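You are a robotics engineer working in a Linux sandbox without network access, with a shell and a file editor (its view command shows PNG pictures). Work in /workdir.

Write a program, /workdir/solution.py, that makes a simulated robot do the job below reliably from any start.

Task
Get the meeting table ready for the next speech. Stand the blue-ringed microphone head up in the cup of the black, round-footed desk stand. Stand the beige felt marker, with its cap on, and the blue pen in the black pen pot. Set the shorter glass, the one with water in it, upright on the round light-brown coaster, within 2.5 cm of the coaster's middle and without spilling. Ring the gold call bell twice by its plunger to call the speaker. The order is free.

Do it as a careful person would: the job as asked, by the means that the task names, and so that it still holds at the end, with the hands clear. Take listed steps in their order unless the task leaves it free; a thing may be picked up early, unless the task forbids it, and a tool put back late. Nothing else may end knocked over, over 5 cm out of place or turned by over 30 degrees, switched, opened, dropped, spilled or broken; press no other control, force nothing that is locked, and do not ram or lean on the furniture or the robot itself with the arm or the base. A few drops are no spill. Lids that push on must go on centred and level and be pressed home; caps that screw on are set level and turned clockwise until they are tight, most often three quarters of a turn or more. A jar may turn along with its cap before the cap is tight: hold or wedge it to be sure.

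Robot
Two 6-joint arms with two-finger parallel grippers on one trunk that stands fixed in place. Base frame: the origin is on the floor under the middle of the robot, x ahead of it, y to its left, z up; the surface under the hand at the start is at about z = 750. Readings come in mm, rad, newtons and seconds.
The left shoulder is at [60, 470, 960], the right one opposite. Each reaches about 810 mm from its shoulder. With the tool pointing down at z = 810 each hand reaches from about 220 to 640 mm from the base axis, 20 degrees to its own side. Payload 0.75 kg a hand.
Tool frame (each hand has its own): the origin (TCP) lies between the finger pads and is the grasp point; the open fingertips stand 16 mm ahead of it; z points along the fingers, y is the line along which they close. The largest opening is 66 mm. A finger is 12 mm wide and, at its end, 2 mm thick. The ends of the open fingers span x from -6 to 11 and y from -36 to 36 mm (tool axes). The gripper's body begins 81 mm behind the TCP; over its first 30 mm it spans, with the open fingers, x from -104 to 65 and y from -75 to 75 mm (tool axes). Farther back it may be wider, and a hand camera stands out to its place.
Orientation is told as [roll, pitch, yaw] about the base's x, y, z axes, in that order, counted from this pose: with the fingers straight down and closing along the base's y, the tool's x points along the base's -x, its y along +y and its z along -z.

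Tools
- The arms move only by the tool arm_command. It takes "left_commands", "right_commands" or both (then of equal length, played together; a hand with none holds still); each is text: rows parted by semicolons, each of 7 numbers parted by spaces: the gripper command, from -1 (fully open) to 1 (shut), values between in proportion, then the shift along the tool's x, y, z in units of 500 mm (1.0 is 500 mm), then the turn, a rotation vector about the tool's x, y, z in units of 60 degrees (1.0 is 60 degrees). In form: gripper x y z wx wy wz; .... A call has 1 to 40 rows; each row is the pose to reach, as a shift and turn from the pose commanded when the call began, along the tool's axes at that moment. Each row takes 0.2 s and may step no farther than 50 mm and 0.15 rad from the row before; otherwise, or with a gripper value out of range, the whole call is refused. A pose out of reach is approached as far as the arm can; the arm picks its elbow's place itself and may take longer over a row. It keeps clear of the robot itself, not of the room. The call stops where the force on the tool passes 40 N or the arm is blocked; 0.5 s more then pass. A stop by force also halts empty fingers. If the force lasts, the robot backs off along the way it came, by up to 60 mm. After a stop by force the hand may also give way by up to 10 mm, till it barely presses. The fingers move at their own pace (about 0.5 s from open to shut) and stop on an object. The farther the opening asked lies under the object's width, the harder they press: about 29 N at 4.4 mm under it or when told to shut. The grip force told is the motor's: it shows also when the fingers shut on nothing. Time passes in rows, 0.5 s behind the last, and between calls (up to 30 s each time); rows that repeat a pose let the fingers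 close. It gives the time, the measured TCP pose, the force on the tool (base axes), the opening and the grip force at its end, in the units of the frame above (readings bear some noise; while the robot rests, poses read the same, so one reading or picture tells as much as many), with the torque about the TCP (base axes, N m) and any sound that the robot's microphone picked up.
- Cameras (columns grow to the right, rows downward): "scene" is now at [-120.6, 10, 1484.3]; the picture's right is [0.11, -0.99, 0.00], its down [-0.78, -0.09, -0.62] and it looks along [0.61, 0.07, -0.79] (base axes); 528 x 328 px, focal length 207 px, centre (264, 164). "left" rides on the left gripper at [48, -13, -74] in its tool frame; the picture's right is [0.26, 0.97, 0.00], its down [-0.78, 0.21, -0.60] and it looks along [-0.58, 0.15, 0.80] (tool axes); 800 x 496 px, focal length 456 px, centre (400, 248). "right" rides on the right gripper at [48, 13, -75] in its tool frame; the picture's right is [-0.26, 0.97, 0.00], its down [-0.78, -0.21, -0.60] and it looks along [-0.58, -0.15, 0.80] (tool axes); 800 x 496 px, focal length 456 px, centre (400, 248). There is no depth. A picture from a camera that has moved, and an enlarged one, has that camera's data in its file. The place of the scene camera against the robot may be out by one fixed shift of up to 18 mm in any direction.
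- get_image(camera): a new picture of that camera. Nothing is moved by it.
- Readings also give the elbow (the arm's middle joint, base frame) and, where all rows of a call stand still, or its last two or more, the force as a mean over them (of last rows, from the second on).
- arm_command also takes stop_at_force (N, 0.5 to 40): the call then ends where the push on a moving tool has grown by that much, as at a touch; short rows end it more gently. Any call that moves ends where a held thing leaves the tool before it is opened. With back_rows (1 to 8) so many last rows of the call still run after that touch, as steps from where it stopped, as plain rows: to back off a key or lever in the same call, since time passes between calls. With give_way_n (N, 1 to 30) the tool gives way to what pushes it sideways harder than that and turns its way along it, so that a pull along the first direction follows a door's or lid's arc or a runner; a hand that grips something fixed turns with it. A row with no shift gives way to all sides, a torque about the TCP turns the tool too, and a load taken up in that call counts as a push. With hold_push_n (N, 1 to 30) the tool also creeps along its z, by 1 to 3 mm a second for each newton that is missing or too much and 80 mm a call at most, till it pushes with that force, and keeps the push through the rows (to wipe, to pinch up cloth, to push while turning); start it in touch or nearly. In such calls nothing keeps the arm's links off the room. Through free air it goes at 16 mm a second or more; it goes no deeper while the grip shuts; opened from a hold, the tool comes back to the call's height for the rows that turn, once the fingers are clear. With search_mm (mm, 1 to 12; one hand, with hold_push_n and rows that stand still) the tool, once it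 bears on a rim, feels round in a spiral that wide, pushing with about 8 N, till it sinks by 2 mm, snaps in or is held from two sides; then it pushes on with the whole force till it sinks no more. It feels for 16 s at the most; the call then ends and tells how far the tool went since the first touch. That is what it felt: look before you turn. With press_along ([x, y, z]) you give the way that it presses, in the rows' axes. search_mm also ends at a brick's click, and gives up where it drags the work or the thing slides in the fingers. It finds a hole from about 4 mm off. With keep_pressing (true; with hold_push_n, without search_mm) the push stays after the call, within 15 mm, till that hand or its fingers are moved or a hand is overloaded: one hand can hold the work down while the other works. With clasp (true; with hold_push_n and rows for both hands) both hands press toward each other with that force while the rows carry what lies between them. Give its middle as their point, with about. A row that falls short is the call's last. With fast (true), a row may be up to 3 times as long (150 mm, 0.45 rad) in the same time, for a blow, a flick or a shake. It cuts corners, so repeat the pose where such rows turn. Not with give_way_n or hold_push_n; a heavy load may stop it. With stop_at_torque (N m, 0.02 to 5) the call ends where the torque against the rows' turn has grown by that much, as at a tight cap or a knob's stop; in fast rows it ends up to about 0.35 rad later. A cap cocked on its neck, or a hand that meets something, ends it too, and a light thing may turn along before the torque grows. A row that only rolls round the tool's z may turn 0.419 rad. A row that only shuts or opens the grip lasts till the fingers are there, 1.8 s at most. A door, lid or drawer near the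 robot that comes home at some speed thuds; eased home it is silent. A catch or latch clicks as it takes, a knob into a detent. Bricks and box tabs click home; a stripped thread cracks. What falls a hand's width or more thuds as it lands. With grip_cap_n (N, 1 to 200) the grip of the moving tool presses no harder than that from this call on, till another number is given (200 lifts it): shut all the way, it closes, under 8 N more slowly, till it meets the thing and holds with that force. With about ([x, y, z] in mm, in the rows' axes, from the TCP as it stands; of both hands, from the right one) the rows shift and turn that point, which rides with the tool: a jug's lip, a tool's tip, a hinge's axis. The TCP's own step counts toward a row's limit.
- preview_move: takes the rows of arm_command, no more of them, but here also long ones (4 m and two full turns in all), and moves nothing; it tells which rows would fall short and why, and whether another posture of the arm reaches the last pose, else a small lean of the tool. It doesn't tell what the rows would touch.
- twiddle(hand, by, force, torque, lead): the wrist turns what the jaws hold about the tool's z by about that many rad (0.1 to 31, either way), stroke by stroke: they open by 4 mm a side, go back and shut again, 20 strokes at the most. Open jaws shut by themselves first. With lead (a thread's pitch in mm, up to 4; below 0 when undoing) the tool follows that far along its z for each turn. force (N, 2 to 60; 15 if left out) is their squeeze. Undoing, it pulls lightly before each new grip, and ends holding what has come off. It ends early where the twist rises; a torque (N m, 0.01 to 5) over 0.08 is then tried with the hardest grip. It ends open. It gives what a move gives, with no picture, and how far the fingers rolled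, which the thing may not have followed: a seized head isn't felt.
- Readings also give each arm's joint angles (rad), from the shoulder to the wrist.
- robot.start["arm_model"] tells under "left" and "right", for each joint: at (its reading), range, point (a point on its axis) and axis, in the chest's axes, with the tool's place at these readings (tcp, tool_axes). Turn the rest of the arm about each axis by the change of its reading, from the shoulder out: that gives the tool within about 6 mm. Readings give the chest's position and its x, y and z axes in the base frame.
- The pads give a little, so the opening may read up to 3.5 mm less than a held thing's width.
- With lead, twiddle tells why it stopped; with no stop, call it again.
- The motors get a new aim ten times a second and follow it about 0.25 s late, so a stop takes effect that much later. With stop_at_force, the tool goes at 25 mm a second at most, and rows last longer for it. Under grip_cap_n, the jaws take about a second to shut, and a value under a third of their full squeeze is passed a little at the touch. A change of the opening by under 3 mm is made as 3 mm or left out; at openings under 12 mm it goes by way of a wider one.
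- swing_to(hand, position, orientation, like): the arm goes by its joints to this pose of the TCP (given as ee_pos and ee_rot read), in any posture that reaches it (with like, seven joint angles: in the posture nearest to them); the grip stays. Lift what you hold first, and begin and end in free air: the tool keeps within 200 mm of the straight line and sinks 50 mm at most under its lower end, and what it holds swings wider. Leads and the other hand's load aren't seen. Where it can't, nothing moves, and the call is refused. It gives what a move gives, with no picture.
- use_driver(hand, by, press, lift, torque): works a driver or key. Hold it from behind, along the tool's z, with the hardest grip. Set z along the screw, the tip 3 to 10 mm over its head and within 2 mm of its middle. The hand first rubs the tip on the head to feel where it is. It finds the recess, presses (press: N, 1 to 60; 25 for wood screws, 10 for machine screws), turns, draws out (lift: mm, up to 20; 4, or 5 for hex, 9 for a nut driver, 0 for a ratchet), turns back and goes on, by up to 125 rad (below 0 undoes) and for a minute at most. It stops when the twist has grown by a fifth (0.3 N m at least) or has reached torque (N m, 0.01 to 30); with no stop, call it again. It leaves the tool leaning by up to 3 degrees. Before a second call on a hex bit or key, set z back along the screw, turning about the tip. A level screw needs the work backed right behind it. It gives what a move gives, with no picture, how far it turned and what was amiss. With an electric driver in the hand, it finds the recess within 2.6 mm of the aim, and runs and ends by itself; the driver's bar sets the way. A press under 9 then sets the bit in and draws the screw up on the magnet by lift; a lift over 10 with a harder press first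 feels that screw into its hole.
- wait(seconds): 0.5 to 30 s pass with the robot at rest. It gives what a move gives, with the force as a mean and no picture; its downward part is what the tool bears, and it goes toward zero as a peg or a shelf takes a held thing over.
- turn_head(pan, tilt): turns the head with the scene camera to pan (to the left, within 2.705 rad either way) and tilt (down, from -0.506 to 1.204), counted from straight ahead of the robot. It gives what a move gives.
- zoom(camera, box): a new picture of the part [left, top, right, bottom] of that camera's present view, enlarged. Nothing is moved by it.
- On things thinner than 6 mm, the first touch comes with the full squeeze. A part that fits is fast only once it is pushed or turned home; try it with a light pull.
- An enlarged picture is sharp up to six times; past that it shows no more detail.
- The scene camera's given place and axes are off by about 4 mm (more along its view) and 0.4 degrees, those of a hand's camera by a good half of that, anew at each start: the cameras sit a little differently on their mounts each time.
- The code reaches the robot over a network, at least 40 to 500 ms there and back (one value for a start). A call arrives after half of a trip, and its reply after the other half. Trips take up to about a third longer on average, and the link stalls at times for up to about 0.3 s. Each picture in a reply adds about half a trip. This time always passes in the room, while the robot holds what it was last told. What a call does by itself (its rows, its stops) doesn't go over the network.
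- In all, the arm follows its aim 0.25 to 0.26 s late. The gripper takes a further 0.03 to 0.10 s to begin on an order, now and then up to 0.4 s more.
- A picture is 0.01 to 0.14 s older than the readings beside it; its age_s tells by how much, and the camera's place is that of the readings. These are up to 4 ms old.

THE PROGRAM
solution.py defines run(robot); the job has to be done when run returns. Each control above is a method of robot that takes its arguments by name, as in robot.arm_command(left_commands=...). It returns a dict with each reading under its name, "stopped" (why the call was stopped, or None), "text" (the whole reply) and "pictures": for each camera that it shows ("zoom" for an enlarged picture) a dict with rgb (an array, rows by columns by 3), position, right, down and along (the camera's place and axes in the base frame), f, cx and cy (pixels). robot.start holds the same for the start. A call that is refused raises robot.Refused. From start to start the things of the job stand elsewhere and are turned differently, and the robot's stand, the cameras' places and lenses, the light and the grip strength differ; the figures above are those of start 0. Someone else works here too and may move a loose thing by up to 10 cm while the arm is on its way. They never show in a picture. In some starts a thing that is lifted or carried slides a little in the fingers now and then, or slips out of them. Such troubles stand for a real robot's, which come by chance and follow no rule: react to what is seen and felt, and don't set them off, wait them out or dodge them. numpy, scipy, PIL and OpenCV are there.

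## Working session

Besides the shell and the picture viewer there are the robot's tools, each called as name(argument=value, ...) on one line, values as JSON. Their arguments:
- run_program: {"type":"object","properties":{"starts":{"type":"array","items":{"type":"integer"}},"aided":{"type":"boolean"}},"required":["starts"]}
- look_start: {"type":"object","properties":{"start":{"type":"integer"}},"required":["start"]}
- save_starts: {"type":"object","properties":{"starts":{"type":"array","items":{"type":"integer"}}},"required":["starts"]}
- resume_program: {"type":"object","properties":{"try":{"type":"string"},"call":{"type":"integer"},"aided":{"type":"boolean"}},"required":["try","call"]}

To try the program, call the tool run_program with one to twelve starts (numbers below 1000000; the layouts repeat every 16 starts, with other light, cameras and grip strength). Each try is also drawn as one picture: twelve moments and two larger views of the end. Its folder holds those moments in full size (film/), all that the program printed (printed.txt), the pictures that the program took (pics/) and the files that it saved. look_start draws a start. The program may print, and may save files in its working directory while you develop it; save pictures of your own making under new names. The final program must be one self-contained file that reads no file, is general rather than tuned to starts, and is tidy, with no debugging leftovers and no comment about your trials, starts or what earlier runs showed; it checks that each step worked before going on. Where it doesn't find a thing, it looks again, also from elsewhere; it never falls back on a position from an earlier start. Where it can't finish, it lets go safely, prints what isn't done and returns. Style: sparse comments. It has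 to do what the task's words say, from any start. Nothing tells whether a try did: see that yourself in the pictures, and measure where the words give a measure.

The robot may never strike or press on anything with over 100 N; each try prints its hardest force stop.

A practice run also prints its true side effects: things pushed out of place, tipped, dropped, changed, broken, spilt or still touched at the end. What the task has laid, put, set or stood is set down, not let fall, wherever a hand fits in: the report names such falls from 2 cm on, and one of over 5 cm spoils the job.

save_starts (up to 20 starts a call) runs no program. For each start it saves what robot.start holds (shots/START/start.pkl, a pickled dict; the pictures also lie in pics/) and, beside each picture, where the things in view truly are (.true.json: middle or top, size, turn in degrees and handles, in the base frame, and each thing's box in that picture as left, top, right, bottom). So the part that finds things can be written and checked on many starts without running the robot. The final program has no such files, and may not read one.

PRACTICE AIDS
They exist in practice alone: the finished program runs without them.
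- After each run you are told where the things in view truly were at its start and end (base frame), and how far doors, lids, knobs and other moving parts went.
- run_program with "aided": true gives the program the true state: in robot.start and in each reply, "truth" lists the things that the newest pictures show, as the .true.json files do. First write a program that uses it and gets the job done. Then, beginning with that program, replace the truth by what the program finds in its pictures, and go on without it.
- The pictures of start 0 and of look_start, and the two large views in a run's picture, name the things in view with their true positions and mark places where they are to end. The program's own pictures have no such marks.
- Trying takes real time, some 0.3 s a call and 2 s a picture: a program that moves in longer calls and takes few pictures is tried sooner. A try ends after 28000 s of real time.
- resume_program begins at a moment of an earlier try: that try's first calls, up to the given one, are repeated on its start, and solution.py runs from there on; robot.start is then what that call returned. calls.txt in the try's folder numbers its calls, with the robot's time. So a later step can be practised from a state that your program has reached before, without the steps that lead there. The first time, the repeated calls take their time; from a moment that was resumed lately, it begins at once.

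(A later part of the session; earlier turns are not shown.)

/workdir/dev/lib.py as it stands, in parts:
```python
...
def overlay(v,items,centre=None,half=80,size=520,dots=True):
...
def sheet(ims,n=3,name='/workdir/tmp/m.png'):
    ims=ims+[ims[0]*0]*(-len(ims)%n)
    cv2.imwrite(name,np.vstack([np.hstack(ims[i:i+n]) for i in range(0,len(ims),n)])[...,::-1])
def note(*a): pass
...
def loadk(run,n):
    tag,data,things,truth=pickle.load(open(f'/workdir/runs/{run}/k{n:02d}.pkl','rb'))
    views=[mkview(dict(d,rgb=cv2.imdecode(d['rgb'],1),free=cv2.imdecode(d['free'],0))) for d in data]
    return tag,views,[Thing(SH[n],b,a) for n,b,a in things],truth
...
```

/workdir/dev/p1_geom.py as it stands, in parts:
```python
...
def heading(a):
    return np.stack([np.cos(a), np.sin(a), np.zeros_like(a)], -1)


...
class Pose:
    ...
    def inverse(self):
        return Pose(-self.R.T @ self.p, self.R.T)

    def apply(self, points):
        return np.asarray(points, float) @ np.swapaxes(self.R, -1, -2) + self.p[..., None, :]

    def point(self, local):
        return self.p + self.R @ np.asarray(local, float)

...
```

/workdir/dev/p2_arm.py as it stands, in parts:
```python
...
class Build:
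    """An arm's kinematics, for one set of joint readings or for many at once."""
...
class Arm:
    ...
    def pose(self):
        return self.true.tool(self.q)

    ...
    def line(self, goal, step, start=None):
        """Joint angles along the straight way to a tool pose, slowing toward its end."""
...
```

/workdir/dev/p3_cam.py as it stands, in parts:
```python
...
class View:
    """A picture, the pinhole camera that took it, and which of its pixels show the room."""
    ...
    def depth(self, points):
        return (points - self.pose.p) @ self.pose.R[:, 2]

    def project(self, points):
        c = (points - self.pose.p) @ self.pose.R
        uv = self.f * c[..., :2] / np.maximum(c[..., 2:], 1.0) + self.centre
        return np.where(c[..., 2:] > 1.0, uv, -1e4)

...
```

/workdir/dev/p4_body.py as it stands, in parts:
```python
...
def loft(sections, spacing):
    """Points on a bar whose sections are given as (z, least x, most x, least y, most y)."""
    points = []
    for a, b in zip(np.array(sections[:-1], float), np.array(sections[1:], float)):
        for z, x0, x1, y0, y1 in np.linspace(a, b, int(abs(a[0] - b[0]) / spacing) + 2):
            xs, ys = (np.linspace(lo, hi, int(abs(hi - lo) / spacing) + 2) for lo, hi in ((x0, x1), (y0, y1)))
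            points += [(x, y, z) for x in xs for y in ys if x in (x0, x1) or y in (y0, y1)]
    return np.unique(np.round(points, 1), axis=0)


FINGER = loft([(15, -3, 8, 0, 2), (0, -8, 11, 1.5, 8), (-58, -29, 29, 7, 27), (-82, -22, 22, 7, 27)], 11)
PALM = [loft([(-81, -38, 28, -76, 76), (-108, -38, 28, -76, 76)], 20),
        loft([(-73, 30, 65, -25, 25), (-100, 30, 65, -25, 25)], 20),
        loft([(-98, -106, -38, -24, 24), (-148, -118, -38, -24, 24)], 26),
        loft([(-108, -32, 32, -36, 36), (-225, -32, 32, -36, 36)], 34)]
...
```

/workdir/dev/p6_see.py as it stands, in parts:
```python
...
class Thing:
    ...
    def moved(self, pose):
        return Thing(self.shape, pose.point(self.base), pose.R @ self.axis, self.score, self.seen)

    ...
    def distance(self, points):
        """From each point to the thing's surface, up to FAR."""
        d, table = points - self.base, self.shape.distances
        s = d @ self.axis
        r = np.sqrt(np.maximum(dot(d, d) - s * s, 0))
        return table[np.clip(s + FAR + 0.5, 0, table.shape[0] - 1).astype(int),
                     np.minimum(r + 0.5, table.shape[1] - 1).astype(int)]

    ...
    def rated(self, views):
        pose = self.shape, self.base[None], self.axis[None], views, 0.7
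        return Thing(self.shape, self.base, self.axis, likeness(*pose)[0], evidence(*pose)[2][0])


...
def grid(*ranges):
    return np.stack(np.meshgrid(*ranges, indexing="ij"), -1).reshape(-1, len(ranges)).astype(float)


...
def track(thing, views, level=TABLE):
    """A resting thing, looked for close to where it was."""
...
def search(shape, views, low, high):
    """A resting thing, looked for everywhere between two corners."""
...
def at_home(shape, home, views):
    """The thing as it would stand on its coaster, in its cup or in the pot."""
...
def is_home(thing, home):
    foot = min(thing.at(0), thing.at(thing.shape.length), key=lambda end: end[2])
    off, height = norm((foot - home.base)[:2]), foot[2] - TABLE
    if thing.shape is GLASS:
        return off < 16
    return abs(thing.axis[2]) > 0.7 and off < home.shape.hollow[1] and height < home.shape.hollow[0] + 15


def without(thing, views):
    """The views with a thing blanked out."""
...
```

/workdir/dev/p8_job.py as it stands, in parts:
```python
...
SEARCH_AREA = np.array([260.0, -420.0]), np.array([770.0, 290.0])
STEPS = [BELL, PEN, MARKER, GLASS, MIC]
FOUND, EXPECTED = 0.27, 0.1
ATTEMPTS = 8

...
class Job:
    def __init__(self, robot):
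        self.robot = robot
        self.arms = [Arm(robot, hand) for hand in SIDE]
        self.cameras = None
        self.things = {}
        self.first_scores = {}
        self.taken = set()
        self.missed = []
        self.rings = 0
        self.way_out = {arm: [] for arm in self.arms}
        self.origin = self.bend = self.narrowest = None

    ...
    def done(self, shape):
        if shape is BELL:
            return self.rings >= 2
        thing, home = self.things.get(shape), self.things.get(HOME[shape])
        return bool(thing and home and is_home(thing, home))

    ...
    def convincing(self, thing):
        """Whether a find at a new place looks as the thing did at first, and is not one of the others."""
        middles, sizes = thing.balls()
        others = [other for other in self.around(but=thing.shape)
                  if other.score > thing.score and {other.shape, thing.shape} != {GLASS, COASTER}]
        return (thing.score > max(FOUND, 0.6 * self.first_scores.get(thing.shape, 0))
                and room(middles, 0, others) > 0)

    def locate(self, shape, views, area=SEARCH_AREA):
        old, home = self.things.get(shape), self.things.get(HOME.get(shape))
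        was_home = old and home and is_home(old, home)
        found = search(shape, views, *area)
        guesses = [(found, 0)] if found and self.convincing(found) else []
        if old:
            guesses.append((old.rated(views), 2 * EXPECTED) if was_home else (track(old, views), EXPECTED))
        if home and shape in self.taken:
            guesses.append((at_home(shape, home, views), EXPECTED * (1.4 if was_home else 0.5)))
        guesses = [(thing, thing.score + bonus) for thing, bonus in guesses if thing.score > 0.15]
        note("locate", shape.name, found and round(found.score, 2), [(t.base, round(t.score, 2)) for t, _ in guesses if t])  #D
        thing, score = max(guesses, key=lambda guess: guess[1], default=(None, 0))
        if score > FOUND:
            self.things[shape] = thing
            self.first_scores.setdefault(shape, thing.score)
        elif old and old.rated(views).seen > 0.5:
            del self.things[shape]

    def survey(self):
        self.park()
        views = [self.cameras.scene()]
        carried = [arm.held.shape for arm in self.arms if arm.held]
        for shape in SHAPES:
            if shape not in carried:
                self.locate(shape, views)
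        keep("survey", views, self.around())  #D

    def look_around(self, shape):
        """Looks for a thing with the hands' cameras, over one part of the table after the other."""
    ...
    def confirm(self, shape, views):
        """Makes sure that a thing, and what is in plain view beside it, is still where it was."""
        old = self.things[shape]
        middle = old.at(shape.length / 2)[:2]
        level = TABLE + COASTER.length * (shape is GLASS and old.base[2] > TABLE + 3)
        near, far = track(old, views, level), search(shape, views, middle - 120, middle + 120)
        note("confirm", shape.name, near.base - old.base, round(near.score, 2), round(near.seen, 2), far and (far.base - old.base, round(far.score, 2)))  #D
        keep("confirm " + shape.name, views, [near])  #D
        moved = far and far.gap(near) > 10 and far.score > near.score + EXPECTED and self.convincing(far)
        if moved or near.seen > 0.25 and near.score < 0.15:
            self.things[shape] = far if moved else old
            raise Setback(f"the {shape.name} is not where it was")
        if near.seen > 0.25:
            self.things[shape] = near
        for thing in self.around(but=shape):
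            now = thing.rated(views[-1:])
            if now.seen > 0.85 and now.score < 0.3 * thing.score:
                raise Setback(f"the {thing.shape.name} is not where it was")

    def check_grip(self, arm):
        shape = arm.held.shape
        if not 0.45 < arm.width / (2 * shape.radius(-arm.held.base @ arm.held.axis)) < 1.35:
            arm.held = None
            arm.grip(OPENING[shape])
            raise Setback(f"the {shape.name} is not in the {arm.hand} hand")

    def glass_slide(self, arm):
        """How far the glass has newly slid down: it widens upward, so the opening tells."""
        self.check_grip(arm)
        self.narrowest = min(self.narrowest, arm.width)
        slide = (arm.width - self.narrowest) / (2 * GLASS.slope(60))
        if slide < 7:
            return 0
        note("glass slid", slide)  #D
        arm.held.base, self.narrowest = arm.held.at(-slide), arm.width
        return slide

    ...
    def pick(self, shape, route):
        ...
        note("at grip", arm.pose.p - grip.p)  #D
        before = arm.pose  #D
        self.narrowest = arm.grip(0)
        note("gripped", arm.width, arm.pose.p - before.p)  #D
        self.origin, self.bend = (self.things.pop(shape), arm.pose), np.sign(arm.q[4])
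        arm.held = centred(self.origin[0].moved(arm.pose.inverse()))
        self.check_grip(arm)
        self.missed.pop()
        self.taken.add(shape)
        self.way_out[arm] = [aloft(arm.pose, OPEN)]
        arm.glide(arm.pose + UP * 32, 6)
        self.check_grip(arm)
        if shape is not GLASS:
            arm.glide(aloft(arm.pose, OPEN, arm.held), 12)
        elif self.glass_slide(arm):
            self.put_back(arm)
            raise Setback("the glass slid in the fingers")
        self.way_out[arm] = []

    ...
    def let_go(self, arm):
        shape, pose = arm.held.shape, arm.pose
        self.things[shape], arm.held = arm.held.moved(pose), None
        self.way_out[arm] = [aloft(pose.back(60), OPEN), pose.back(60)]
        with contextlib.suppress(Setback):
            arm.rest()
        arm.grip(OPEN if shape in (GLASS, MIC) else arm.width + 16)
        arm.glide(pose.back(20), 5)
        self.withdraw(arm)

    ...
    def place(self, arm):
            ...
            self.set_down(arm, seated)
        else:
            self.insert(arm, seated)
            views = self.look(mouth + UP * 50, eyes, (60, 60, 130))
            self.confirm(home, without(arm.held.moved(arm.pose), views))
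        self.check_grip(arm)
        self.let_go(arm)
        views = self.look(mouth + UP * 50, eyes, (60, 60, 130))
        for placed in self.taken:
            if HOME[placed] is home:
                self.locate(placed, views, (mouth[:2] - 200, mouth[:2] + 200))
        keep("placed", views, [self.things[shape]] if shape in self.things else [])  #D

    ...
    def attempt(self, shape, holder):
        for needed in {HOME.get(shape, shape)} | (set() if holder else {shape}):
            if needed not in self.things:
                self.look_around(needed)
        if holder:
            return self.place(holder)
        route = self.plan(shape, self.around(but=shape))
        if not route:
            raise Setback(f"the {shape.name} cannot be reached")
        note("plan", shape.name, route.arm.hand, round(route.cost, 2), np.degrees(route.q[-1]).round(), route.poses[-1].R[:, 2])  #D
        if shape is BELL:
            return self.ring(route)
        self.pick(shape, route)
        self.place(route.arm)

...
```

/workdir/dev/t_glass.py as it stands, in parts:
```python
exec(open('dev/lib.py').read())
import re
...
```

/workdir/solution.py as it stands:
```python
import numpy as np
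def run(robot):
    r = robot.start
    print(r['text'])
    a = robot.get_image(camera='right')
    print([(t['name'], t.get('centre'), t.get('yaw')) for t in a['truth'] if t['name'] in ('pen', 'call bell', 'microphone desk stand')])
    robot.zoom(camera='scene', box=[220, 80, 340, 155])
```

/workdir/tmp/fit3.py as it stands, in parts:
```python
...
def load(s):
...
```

View /workdir/tmp/m.png

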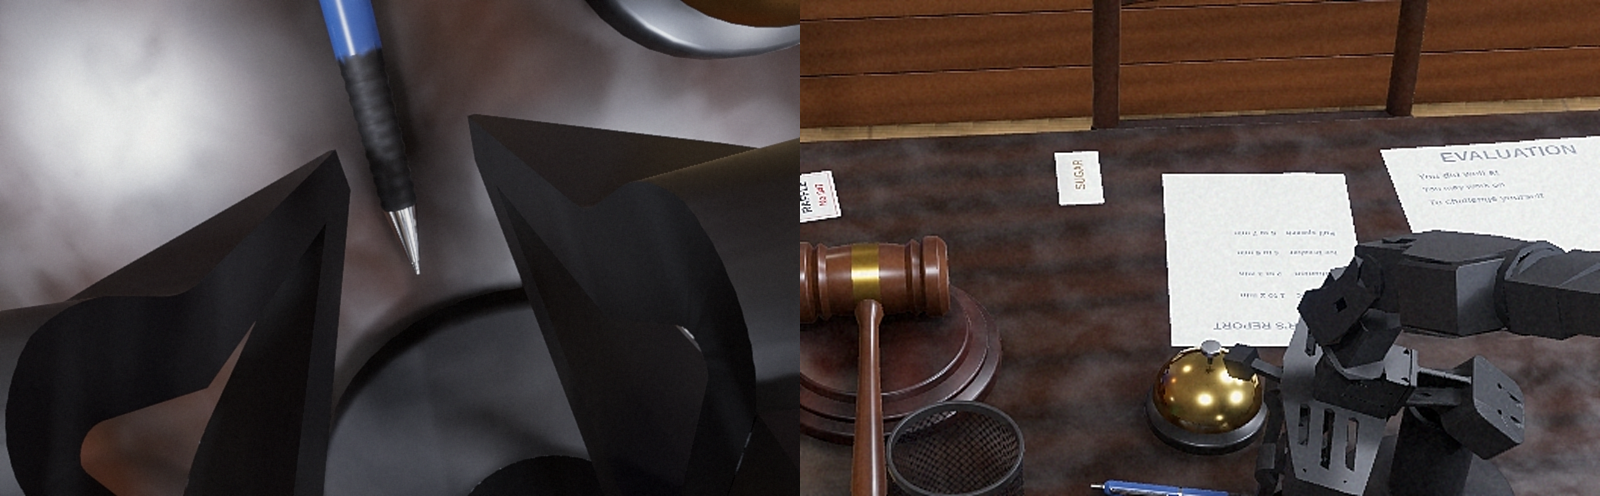

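```bash
cd /workdir; cat > tmp/t.py <<'EOF'
exec(open('dev/lib.py').read())
import re
ims=[]
for run,k in (('015_start11',6),('015_start11',9),('015_start3',6),('015_start14',6),('015_start6',3),('015_start10',6),('015_start2',12),('015_start2',19)):
    tag,views,things,T=loadk(run,k);cam=views[0].pose;v=views[1]
    im=overlay(v,[],centre=cam.p,half=70,size=400,dots=False)
    c=v.project(cam.p);h=70*v.f/v.depth(cam.p);kk=200/h
    P=cam.apply(grid([-21,21],[-21,21],[-23,0]));uv=(v.project(P)-c)*kk+200
    for i in range(8):
        for b in (1,2,4):
            if not i&b: cv2.line(im,tuple(uv[i].astype(int).tolist()),tuple(uv[i|b].astype(int).tolist()),(0,255,0) if (i&1 and (i|b)&1) else (255,255,0),1,cv2.LINE_AA)
    cv2.putText(im,tag,(4,16),0,.55,(255,255,0),1,cv2.LINE_AA);ims.append(im)
sheet(ims,4)
EOF
python tmp/t.py
```

```text
(no output)
```

View /workdir/tmp/m.png

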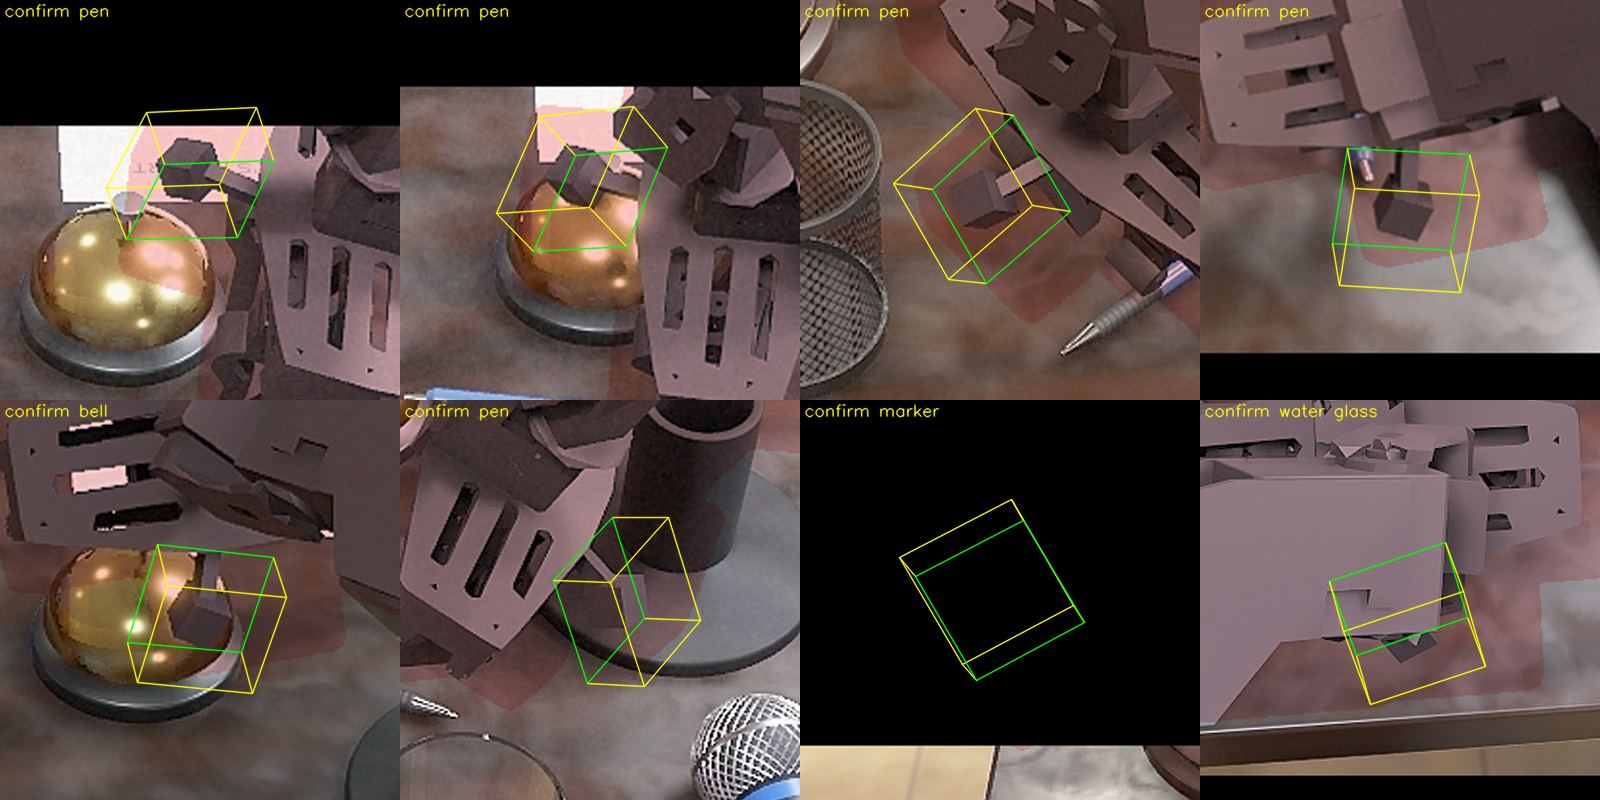

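```bash
cd /workdir; cat > tmp/t.py <<'EOF'
exec(open('dev/lib.py').read())
import re
def errs(run):
    s=open(f'runs/{run}/out.txt').read();return np.array(re.search(r'calibrated \[.*?\] \[(.*?)\]',s,re.S).group(1).split(),float)
e=errs('015_start11')[6:].reshape(2,-1)
b=Build(1,e[1]*ARM_ERRORS);q=np.array([0.48,0.866,1.197,0.162,0.871,2.197]);T=b.tool(q);print(T.p,T.R)
st=[t for t in loadk('015_start11',4)[2] if t.shape is STAND][0];print(st.base)
for part in PALM: print(st.distance(T.apply(part)).min())
rim=st.at(95)+heading(np.arange(12)*np.pi/6)*23.6;print((rim-T.p)@T.R)
ims=[]
for run,k,side in (('015_start11',6,1),('015_start11',9,1),('015_start3',6,1),('015_start14',6,1),('015_start6',6,1),('015_start10',6,1),('015_start12',6,1),('015_start16',6,1)):
    tag,views,things,_=loadk(run,k);cam=views[0].pose;v=views[1]
    stt=pickle.load(open('shots/0/start.pkl','rb'));r=type('R',(),dict(start=stt));a=Arm(r,'right');on=a.pose.inverse()@View(stt['pictures']['right']).pose
    tool=cam@on.inverse();ctr=tool.point([-70,0,-110])
    im=overlay(v,[],centre=ctr,half=75,size=400,dots=False)
    c=v.project(ctr);h=75*v.f/v.depth(ctr);kk=200/h
    P=tool.apply([(x,y,z) for z,xs in ((-98,(-106,-38)),(-148,(-118,-38))) for x in xs for y in (-24,24)]);uv=(v.project(P)-c)*kk+200
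    for i in range(8):
        for bb in (1,2,4):
            if not i&bb: cv2.line(im,tuple(uv[i].astype(int).tolist()),tuple(uv[i|bb].astype(int).tolist()),(0,255,0) if not (i|bb)&4 else (255,255,0),1,cv2.LINE_AA)
    ims.append(im)
sheet(ims,4)
EOF
python tmp/t.py
```

```text
[ 559.62 -182.28  775.3 ] [[ 0.18  0.97  0.16]
 [ 0.95 -0.22  0.23]
 [ 0.26  0.11 -0.96]]
[ 551.4  -280.43  750.  ]
17.0
84.48076704197234
8.0
31.906112267087632
[[-72.03  44.02 -87.19]
 [-61.41  38.4  -84.95]
 [-54.78  28.16 -84.35]
 [-53.91  16.04 -85.55]
 [-59.04   5.27 -88.22]
 [-68.79  -1.24 -91.66]
 [-80.55  -1.76 -94.93]
 [-91.16   3.86 -97.17]
 [-97.8   14.1  -97.77]
 [-98.66  26.23 -96.57]
 [-93.54  36.99 -93.89]
 [-83.79  43.5  -90.46]]
```

View /workdir/tmp/m.png

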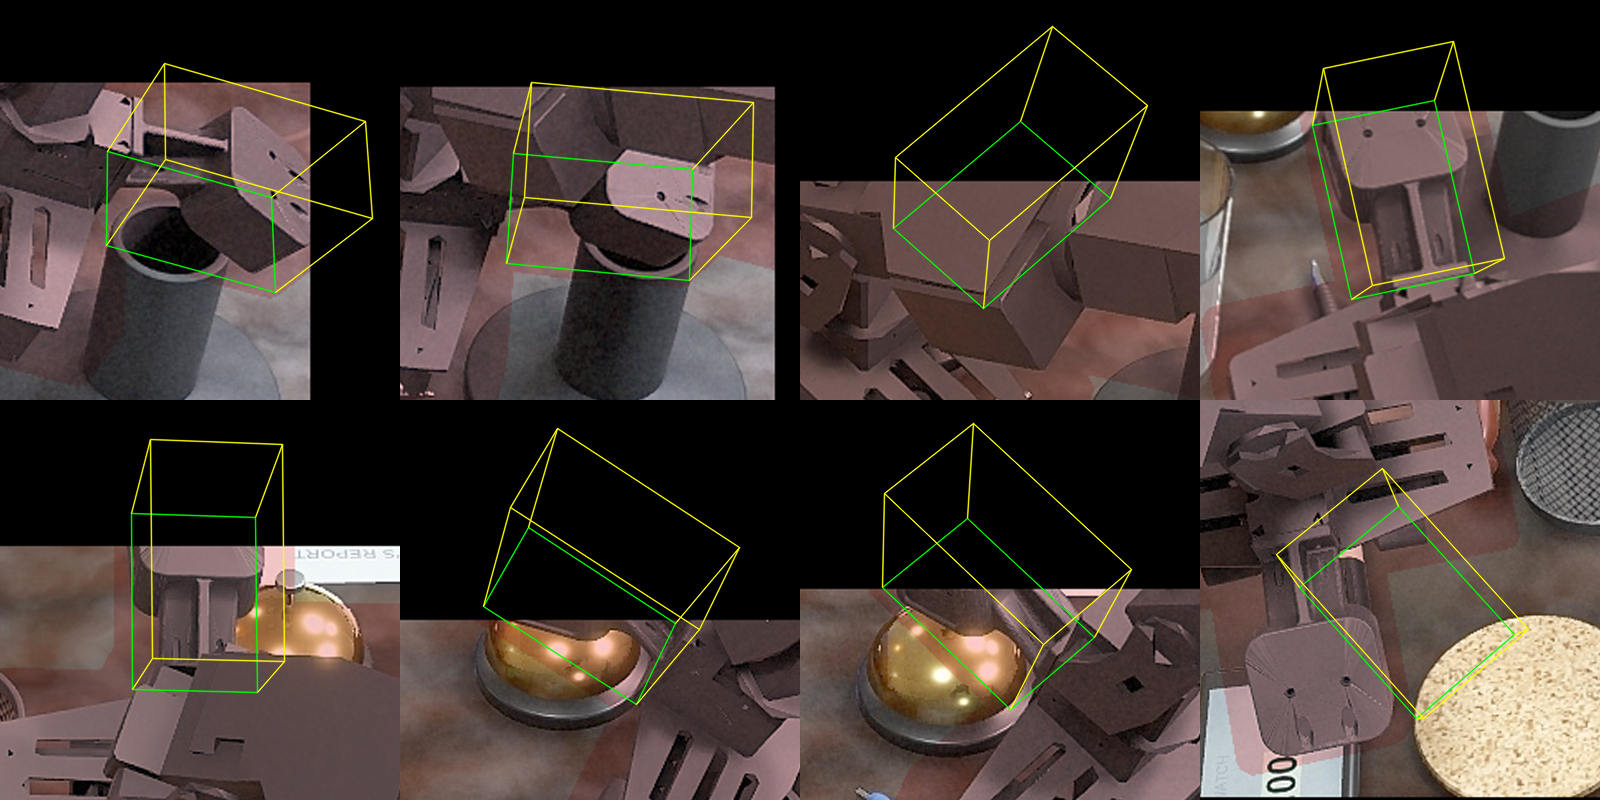

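```bash
cd /workdir; python - <<'EOF'
def load(f):
    global s,J
    J=f; s=open(J).read()
def save(): open(J,'w').write(s)
def sub(a,b):
    global s
    assert s.count(a)==1,(s.count(a),a); s=s.replace(a,b)
def between(a,b,new):
    global s
    i=s.index(a); j=s.index(b,i) if b else len(s); s=s[:i]+new+s[j:]
load('dev/p4_body.py')
sub('''"""Points on a bar whose sections are given as (z, least x, most x, least y, most y)."""''','''"""Points on the front and sides of a bar whose sections are (z, least x, most x, least y, most y)."""''')
sub('''if x in (x0, x1) or y in (y0, y1)]''','''if x in (x0, x1) or y in (y0, y1) or z == sections[0][0]]''')
between('PALM = [','LINK =','''PALM = [loft([(-81, -38, 28, -76, 76), (-108, -38, 28, -76, 76)], 15),
        loft([(-69, 30, 65, -24, 24), (-96, 30, 65, -24, 24)], 15),
        loft([(-93, -106, -38, -24, 24), (-148, -118, -38, -24, 24)], 15),
        loft([(-108, -32, 32, -36, 36), (-225, -32, 32, -36, 36)], 25)]
''')
save()
load('dev/p8_job.py')
between('    def locate(self','    def survey','''    def locate(self, shape, views, area=SEARCH_AREA):
        old, home = self.things.get(shape), self.things.get(HOME.get(shape))
        inside = at_home(shape, home, views) if home and shape in self.taken else None
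        if home and home.shape is POT and self.done(shape) and old.score:
            # Once seen in the pot, a pen may be hidden there: it counts as inside till it shows elsewhere.
            found = search(shape, without(old, without(inside, views)), *area)
            note("locate", shape.name, "in pot", found and round(found.score, 2), inside.base, round(inside.score, 2), old.base, round(old.rated(views).score, 2))  #D
            if found and self.convincing(found):
                self.things[shape] = found
            elif inside.score > max(FAINT, old.rated(views).score + EXPECTED / 2):
                self.things[shape] = inside
            return
        found = search(shape, views, *area)
        guesses = [(found, 0)] if found and self.convincing(found) else []
        if old and not (home and is_home(old, home)):
            guesses.append((track(old, views), EXPECTED))
        if inside:
            guesses.append((inside, EXPECTED * (1.5 if shape in self.placed else 0.5)))
        note("locate", shape.name, found and round(found.score, 2), [(t.base, round(t.score, 2)) for t, _ in guesses if t])  #D
        guesses = [(thing.score + bonus, thing) for thing, bonus in guesses if thing.score > FAINT]
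        score, thing = max(guesses, key=lambda guess: guess[0], default=(0, None))
        if score > FOUND:
            self.things[shape] = thing
            self.first_scores.setdefault(shape, thing.score)
        elif old and old.rated(views).seen > 0.5:
            del self.things[shape]

''')
sub('FOUND, EXPECTED = 0.27, 0.1\n','FOUND, FAINT, EXPECTED = 0.27, 0.15, 0.1\n')
sub('near.score < 0.15','near.score < FAINT')
sub('''        self.taken = set()
''','''        self.taken, self.placed = set(), set()
''')
sub('''        self.taken.add(shape)
''','''        self.taken.add(shape)
        self.placed.discard(shape)
''')
sub('''        self.check_grip(arm)
        self.let_go(arm)
        views''','''        self.check_grip(arm)
        self.placed.add(shape)
        self.let_go(arm)
        views''')
sub('''        for placed in self.taken:
            if HOME[placed] is home:
                self.locate(placed, views, (mouth[:2] - 200, mouth[:2] + 200))
''','''        for placed in STEPS:
            if placed in self.placed and HOME[placed] is home:
                self.locate(placed, views, (mouth[:2] - 200, mouth[:2] + 200))
''')
sub('''        self.things[shape], arm.held = arm.held.moved(pose), None
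''','''        self.things[shape] = Thing(shape, pose.point(arm.held.base), pose.R @ arm.held.axis)
        arm.held = None
''')
sub('''            return self.place(holder)
        route =''','''            return self.place(holder)
        if self.done(shape):
            return
        route =''')
save()
EOF
python -c "
exec(open('dev/lib.py').read())
print(len(FINGER),[len(p) for p in PALM])"; (timeout 570 python dev/t_plan.py 0 1 2 3 4 5 6 7 > tmp/c1.txt 2>&1 &); timeout 570 python dev/t_plan.py 8 9 10 11 12 13 14 15 > tmp/c2.txt 2>&1; sleep 20; cat tmp/c1.txt tmp/c2.txt | grep -v -E '^(bell|microp)' | sed -E 's/z=\[[^]]*\]//g; s/\.( |\])/\1/g; s/ +/ /g; s/parked \[True, True\]//' | cut -c1-170
```

```text
134 [136, 48, 106, 76]
== start 0 [] [1, 1]
marker l 1.9 lean6 q=[ 47 39 97 -45 41 90] 27.2s sw3 | 1.6 q=[28 32 89 67 36 90] sw2 watch True [ 533 -96 1028] 0.1s 
water l 0.9 lean0 q=[51 47 79 69 38 79] 6.0s sw1 | 0.8 q=[ 25 28 107 67 54 58] sw1 watch True [ 462 -178 975] 0.2s 
pen r 3.0 lean0 q=[ 50 41 91 -34 37 -101] 1.6s sw1 | 3.0 q=[ 38 41 84 98 36 -126] sw2 watch True [ 513 245 1015] 0.3s 
== start 1 ['bell'] [1, 1]
pen r 5.4 lean12 q=[ 33 61 48 17 60 -98] 10.5s sw1 | 1.8 q=[ 35 47 78 108 37 63] sw1 watch True [ 513 245 1015] 0.3s 
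marker l 2.0 lean0 q=[ 44 37 99 -37 34 -96] 10.8s sw1 | 2.0 q=[ 25 29 118 -48 -47 26] sw1 watch True [ 551 -101 1020] 0.1s 
water r 0.9 lean0 q=[ 69 34 107 -69 54 129] 1.3s sw1 | 0.8 q=[ 81 44 74 -53 73 113] sw1 watch True [338 252 926] 0.1s 
== start 2 [] [1, 1]
pen r 5.7 lean18 q=[ 37 52 65 -3 42 -53] 15.4s sw1 | 2.8 q=[35 55 64 86 62 71] sw2 watch True [ 423 253 1015] 0.1s 
marker l 4.2 lean12 q=[24 53 62 14 63 28] 13.8s sw2 | 2.1 q=[ 26 32 120 -53 -60 28] sw3 watch True [ 469 -96 1015] 0.1s 
water l 1.0 lean0 q=[ 72 44 82 -59 47 101] 1.6s sw1 | 0.8 q=[ 76 17 121 -68 44 119] sw1 watch True [ 461 -147 975] 0.2s 
== start 3 [] [1, 1]
pen r 3.2 lean12 q=[ 44 53 64 -20 55 108] 13.0s sw1 | 1.2 q=[ 34 41 85 103 34 60] sw2 watch True [ 513 195 1015] 0.1s 
marker l 2.3 lean0 q=[ 47 42 86 -25 43 -106] 8.0s sw1 | 2.2 q=[ 29 39 86 91 38 -108] sw3 watch True [ 551 -151 1020] 0.0s 
water l 0.9 lean0 q=[53 47 80 70 36 79] 1.3s sw1 | 0.8 q=[33 32 99 68 50 66] sw1 watch True [ 455 -206 926] 0.1s 
== start 4 [] [1, 1]
marker l 1.9 lean6 q=[ 47 39 97 -45 41 90] 19.6s sw3 | 1.6 q=[28 32 89 67 36 90] sw2 watch True [ 533 -96 1028] 0.1s 
water r 1.0 lean0 q=[ 64 35 104 -76 45 124] 2.4s sw1 | 1.0 q=[ 69 42 80 -63 41 93] sw1 watch True [356 305 926] 0.1s 
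pen r 3.2 lean0 q=[39 42 86 2 32 -4] 1.8s sw1 | 3.1 q=[ 37 43 86 -72 -41 -137] sw1 watch True [ 513 245 1015] 0.2s 
== start 5 [] [1, 1]
pen r 4.5 lean12 q=[ 37 54 60 -2 50 -45] 11.2s sw1 | 2.2 q=[ 37 48 77 113 36 57] sw1 watch True [ 513 245 1015] 0.2s 
marker l 2.1 lean0 q=[ 44 37 99 -37 34 -96] 11.4s sw1 | 2.1 q=[ 25 29 118 -48 -47 26] sw2 watch True [ 551 -101 1020] 0.1s 
water r 0.9 lean0 q=[ 32 29 117 80 46 -134] 1.4s sw1 | 0.8 q=[ 38 42 79 62 50 -100] sw1 watch True [419 195 944] 0.1s 
== start 6 [] [1, 1]
pen r 2.0 lean6 q=[ 46 54 68 -38 35 75] 7.5s sw1 | 1.5 q=[29 38 86 91 35 67] sw2 watch True [ 601 191 1020] 0.4s 
marker l 2.2 lean0 q=[ 44 47 78 -30 44 -106] 6.4s sw2 | 2.1 q=[ 20 48 77 92 57 -120] sw2 watch True [ 583 -146 1028] 0.1s 
water l 0.9 lean0 q=[52 52 70 64 39 87] 1.5s sw2 | 0.8 q=[31 39 85 62 54 73] sw1 watch True [ 476 -201 962] 0.1s 
== start 7 [] [1, 1]
pen r 2.3 lean12 q=[ 48 49 72 -21 63 67] 14.3s sw1 | 1.1 q=[ 34 41 85 103 34 60] sw2 watch True [ 513 195 1015] 0.1s 
marker l 2.3 lean0 q=[ 47 42 86 -25 43 -106] 7.7s sw1 | 2.2 q=[ 29 39 86 91 38 -108] sw3 watch True [ 551 -151 1020] 0.1s 
water r 0.9 lean0 q=[ 25 29 117 68 55 -137] 0.9s sw1 | 0.8 q=[ 34 37 88 61 59 -111] sw1 watch True [386 143 944] 0.1s 
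== start 8 [] [1, 1]
pen r 2.5 lean0 q=[ 42 44 81 -12 43 41] 10.3s sw1 | 2.2 q=[ 35 48 77 108 37 63] sw2 watch True [ 513 245 1015] 0.2s 
marker l 2.0 lean0 q=[ 44 37 99 -37 34 -96] 10.6s sw1 | 2.0 q=[ 25 29 118 -48 -47 26] sw1 watch True [ 551 -101 1020] 0.1s 
water r 0.9 lean0 q=[ 32 31 113 71 52 -133] 1.6s sw1 | 0.8 q=[ 43 42 79 61 54 -103] sw1 watch True [361 215 944] 0.1s 
== start 9 [] [1, 1]
water l 0.9 lean0 q=[53 49 76 66 45 78] 23.3s sw1 | 0.8 q=[ 34 28 106 66 54 59] sw1 watch True [ 356 -219 998] 0.3s 
pen r 1.7 lean6 q=[ 53 43 83 -17 44 -98] 3.9s sw1 | 1.3 q=[ 33 46 87 -56 -47 44] sw1 watch True [ 513 245 1015] 0.2s 
marker l 2.0 lean0 q=[ 44 37 99 -37 34 -96] 3.9s sw1 | 2.0 q=[ 25 29 118 -48 -47 26] sw1 watch True [ 551 -101 1020] 0.1s 
== start 10 ['bell'] [1, 1]
pen r 2.2 lean0 q=[ 37 44 83 15 36 143] 9.6s sw1 | 1.6 q=[ 31 48 82 -72 -52 50] sw1 watch True [ 513 245 1015] 0.2s 
marker l 2.0 lean0 q=[ 44 37 99 -37 34 -96] 8.6s sw1 | 2.0 q=[ 25 29 118 -48 -47 26] sw1 watch True [ 551 -101 1020] 0.0s 
water r 0.9 lean0 q=[ 33 33 109 71 52 -130] 1.4s sw1 | 0.8 q=[ 45 37 88 64 51 -106] sw1 watch True [329 211 944] 0.1s 
== start 11 ['bell'] [1, 1]
pen r 5.0 lean12 q=[ 34 52 64 -10 56 141] 12.5s sw1 | 2.4 q=[ 34 49 101 -28 -67 21] sw2 watch True [ 513 195 1015] 0.1s 
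marker l 1.8 lean0 q=[ 50 42 91 -43 40 -87] 6.5s sw1 | 1.8 q=[ 20 44 80 81 62 -117] sw3 watch True [ 551 -151 1020] 0.0s 
water l 0.9 lean0 q=[53 49 77 66 44 78] 1.3s sw1 | 0.8 q=[ 35 31 100 65 55 62] sw1 watch True [ 348 -253 975] 0.3s 
== start 12 [] [1, 1]
pen r 2.3 lean6 q=[40 43 84 -9 33 4] 9.5s sw1 | 1.8 q=[ 34 46 80 106 38 63] sw2 watch True [ 513 245 1015] 0.2s 
marker l 2.0 lean0 q=[ 44 37 99 -37 34 -96] 10.2s sw1 | 2.0 q=[ 25 29 118 -48 -47 26] sw1 watch True [ 551 -101 1020] 0.0s 
water l 0.9 lean0 q=[ 74 47 79 -67 42 102] 1.6s sw1 | 0.9 q=[ 67 28 106 -75 42 115] sw1 watch True [ 479 -178 926] 0.1s 
== start 13 [] [1, 1]
pen l 1.2 lean0 q=[ 60 57 64 -48 46 88] 10.0s sw3 | 0.8 q=[ 34 29 85 34 31 130] sw2 watch True [ 530 -91 1033] 0.1s 
marker l 2.0 lean0 q=[ 44 37 99 -37 34 -96] 11.1s sw1 | 2.0 q=[ 25 29 118 -48 -47 26] sw1 watch True [ 551 -101 1020] 0.0s 
water r 0.9 lean0 q=[ 58 34 107 -75 47 127] 1.0s sw1 | 0.8 q=[ 78 47 68 -53 73 109] sw1 watch True [361 263 926] 0.1s 
== start 14 [] [1, 1]
pen r 2.3 lean6 q=[ 52 33 113 -69 31 105] 12.8s sw1 | 2.0 q=[ 52 35 81 -51 27 -105] sw1 watch True [ 551 191 1020] 0.3s 
marker l 1.8 lean0 q=[ 50 42 91 -43 40 -87] 9.0s sw1 | 1.8 q=[ 20 44 80 81 62 -117] sw3 watch True [ 551 -151 1020] 0.0s 
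water r 0.9 lean0 q=[ 55 42 89 -73 41 110] 1.0s sw1 | 0.8 q=[ 78 42 78 -58 63 108] sw1 watch True [361 271 926] 0.1s 
== start 15 ['bell'] [1, 1]
pen r 4.6 lean6 q=[ 38 51 65 -2 57 105] 10.1s sw1 | 2.2 q=[ 34 56 85 -40 -64 30] sw2 watch True [ 513 245 1015] 0.2s 
marker l 2.0 lean0 q=[ 44 37 99 -37 34 -96] 10.4s sw1 | 2.0 q=[ 25 29 118 -48 -47 26] sw1 watch True [ 551 -101 1020] 0.0s 
water l 0.9 lean0 q=[49 49 75 66 40 82] 1.5s sw2 | 0.8 q=[ 28 26 110 69 51 58] sw1 watch True [ 437 -159 1018] 0.3s 
```

```bash
cd /workdir && python dev/build.py && wc -l dev/p*.py solution.py && cat dev/build.py && ls runs | tail -20
```

```text
built 1796 lines
   108 dev/p1_geom.py
   217 dev/p2_arm.py
   223 dev/p3_cam.py
    34 dev/p4_body.py
    96 dev/p5_shape.py
   280 dev/p6_see.py
   239 dev/p7_plan.py
   558 dev/p8_job.py
  1796 solution.py
  3551 total
import sys,glob,re
parts=sorted(glob.glob('/workdir/dev/p[0-9]*.py'))
args=sys.argv[1:]
text=''.join(open(f).read() for f in parts)
if 'final' in args: text=''.join(l[4:].replace('  #I','') if l.rstrip().endswith('#I') else l for l in text.splitlines(True) if not l.rstrip().endswith('#D'))
else: text+=open('/workdir/dev/z_debug.py').read()+''.join(open(f).read() for f in args)
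open('/workdir/solution.py','w').write(text)
compile(text,'solution.py','exec')
print('built',text.count('\n'),'lines')
012_start2
012_start7
013_start1
013_start13
013_start15
013_start2
013_start5
013_start9
014_start2
015_start10
015_start11
015_start12
015_start14
015_start16
015_start2
015_start3
015_start4
015_start6
015_start8
016_start11
```

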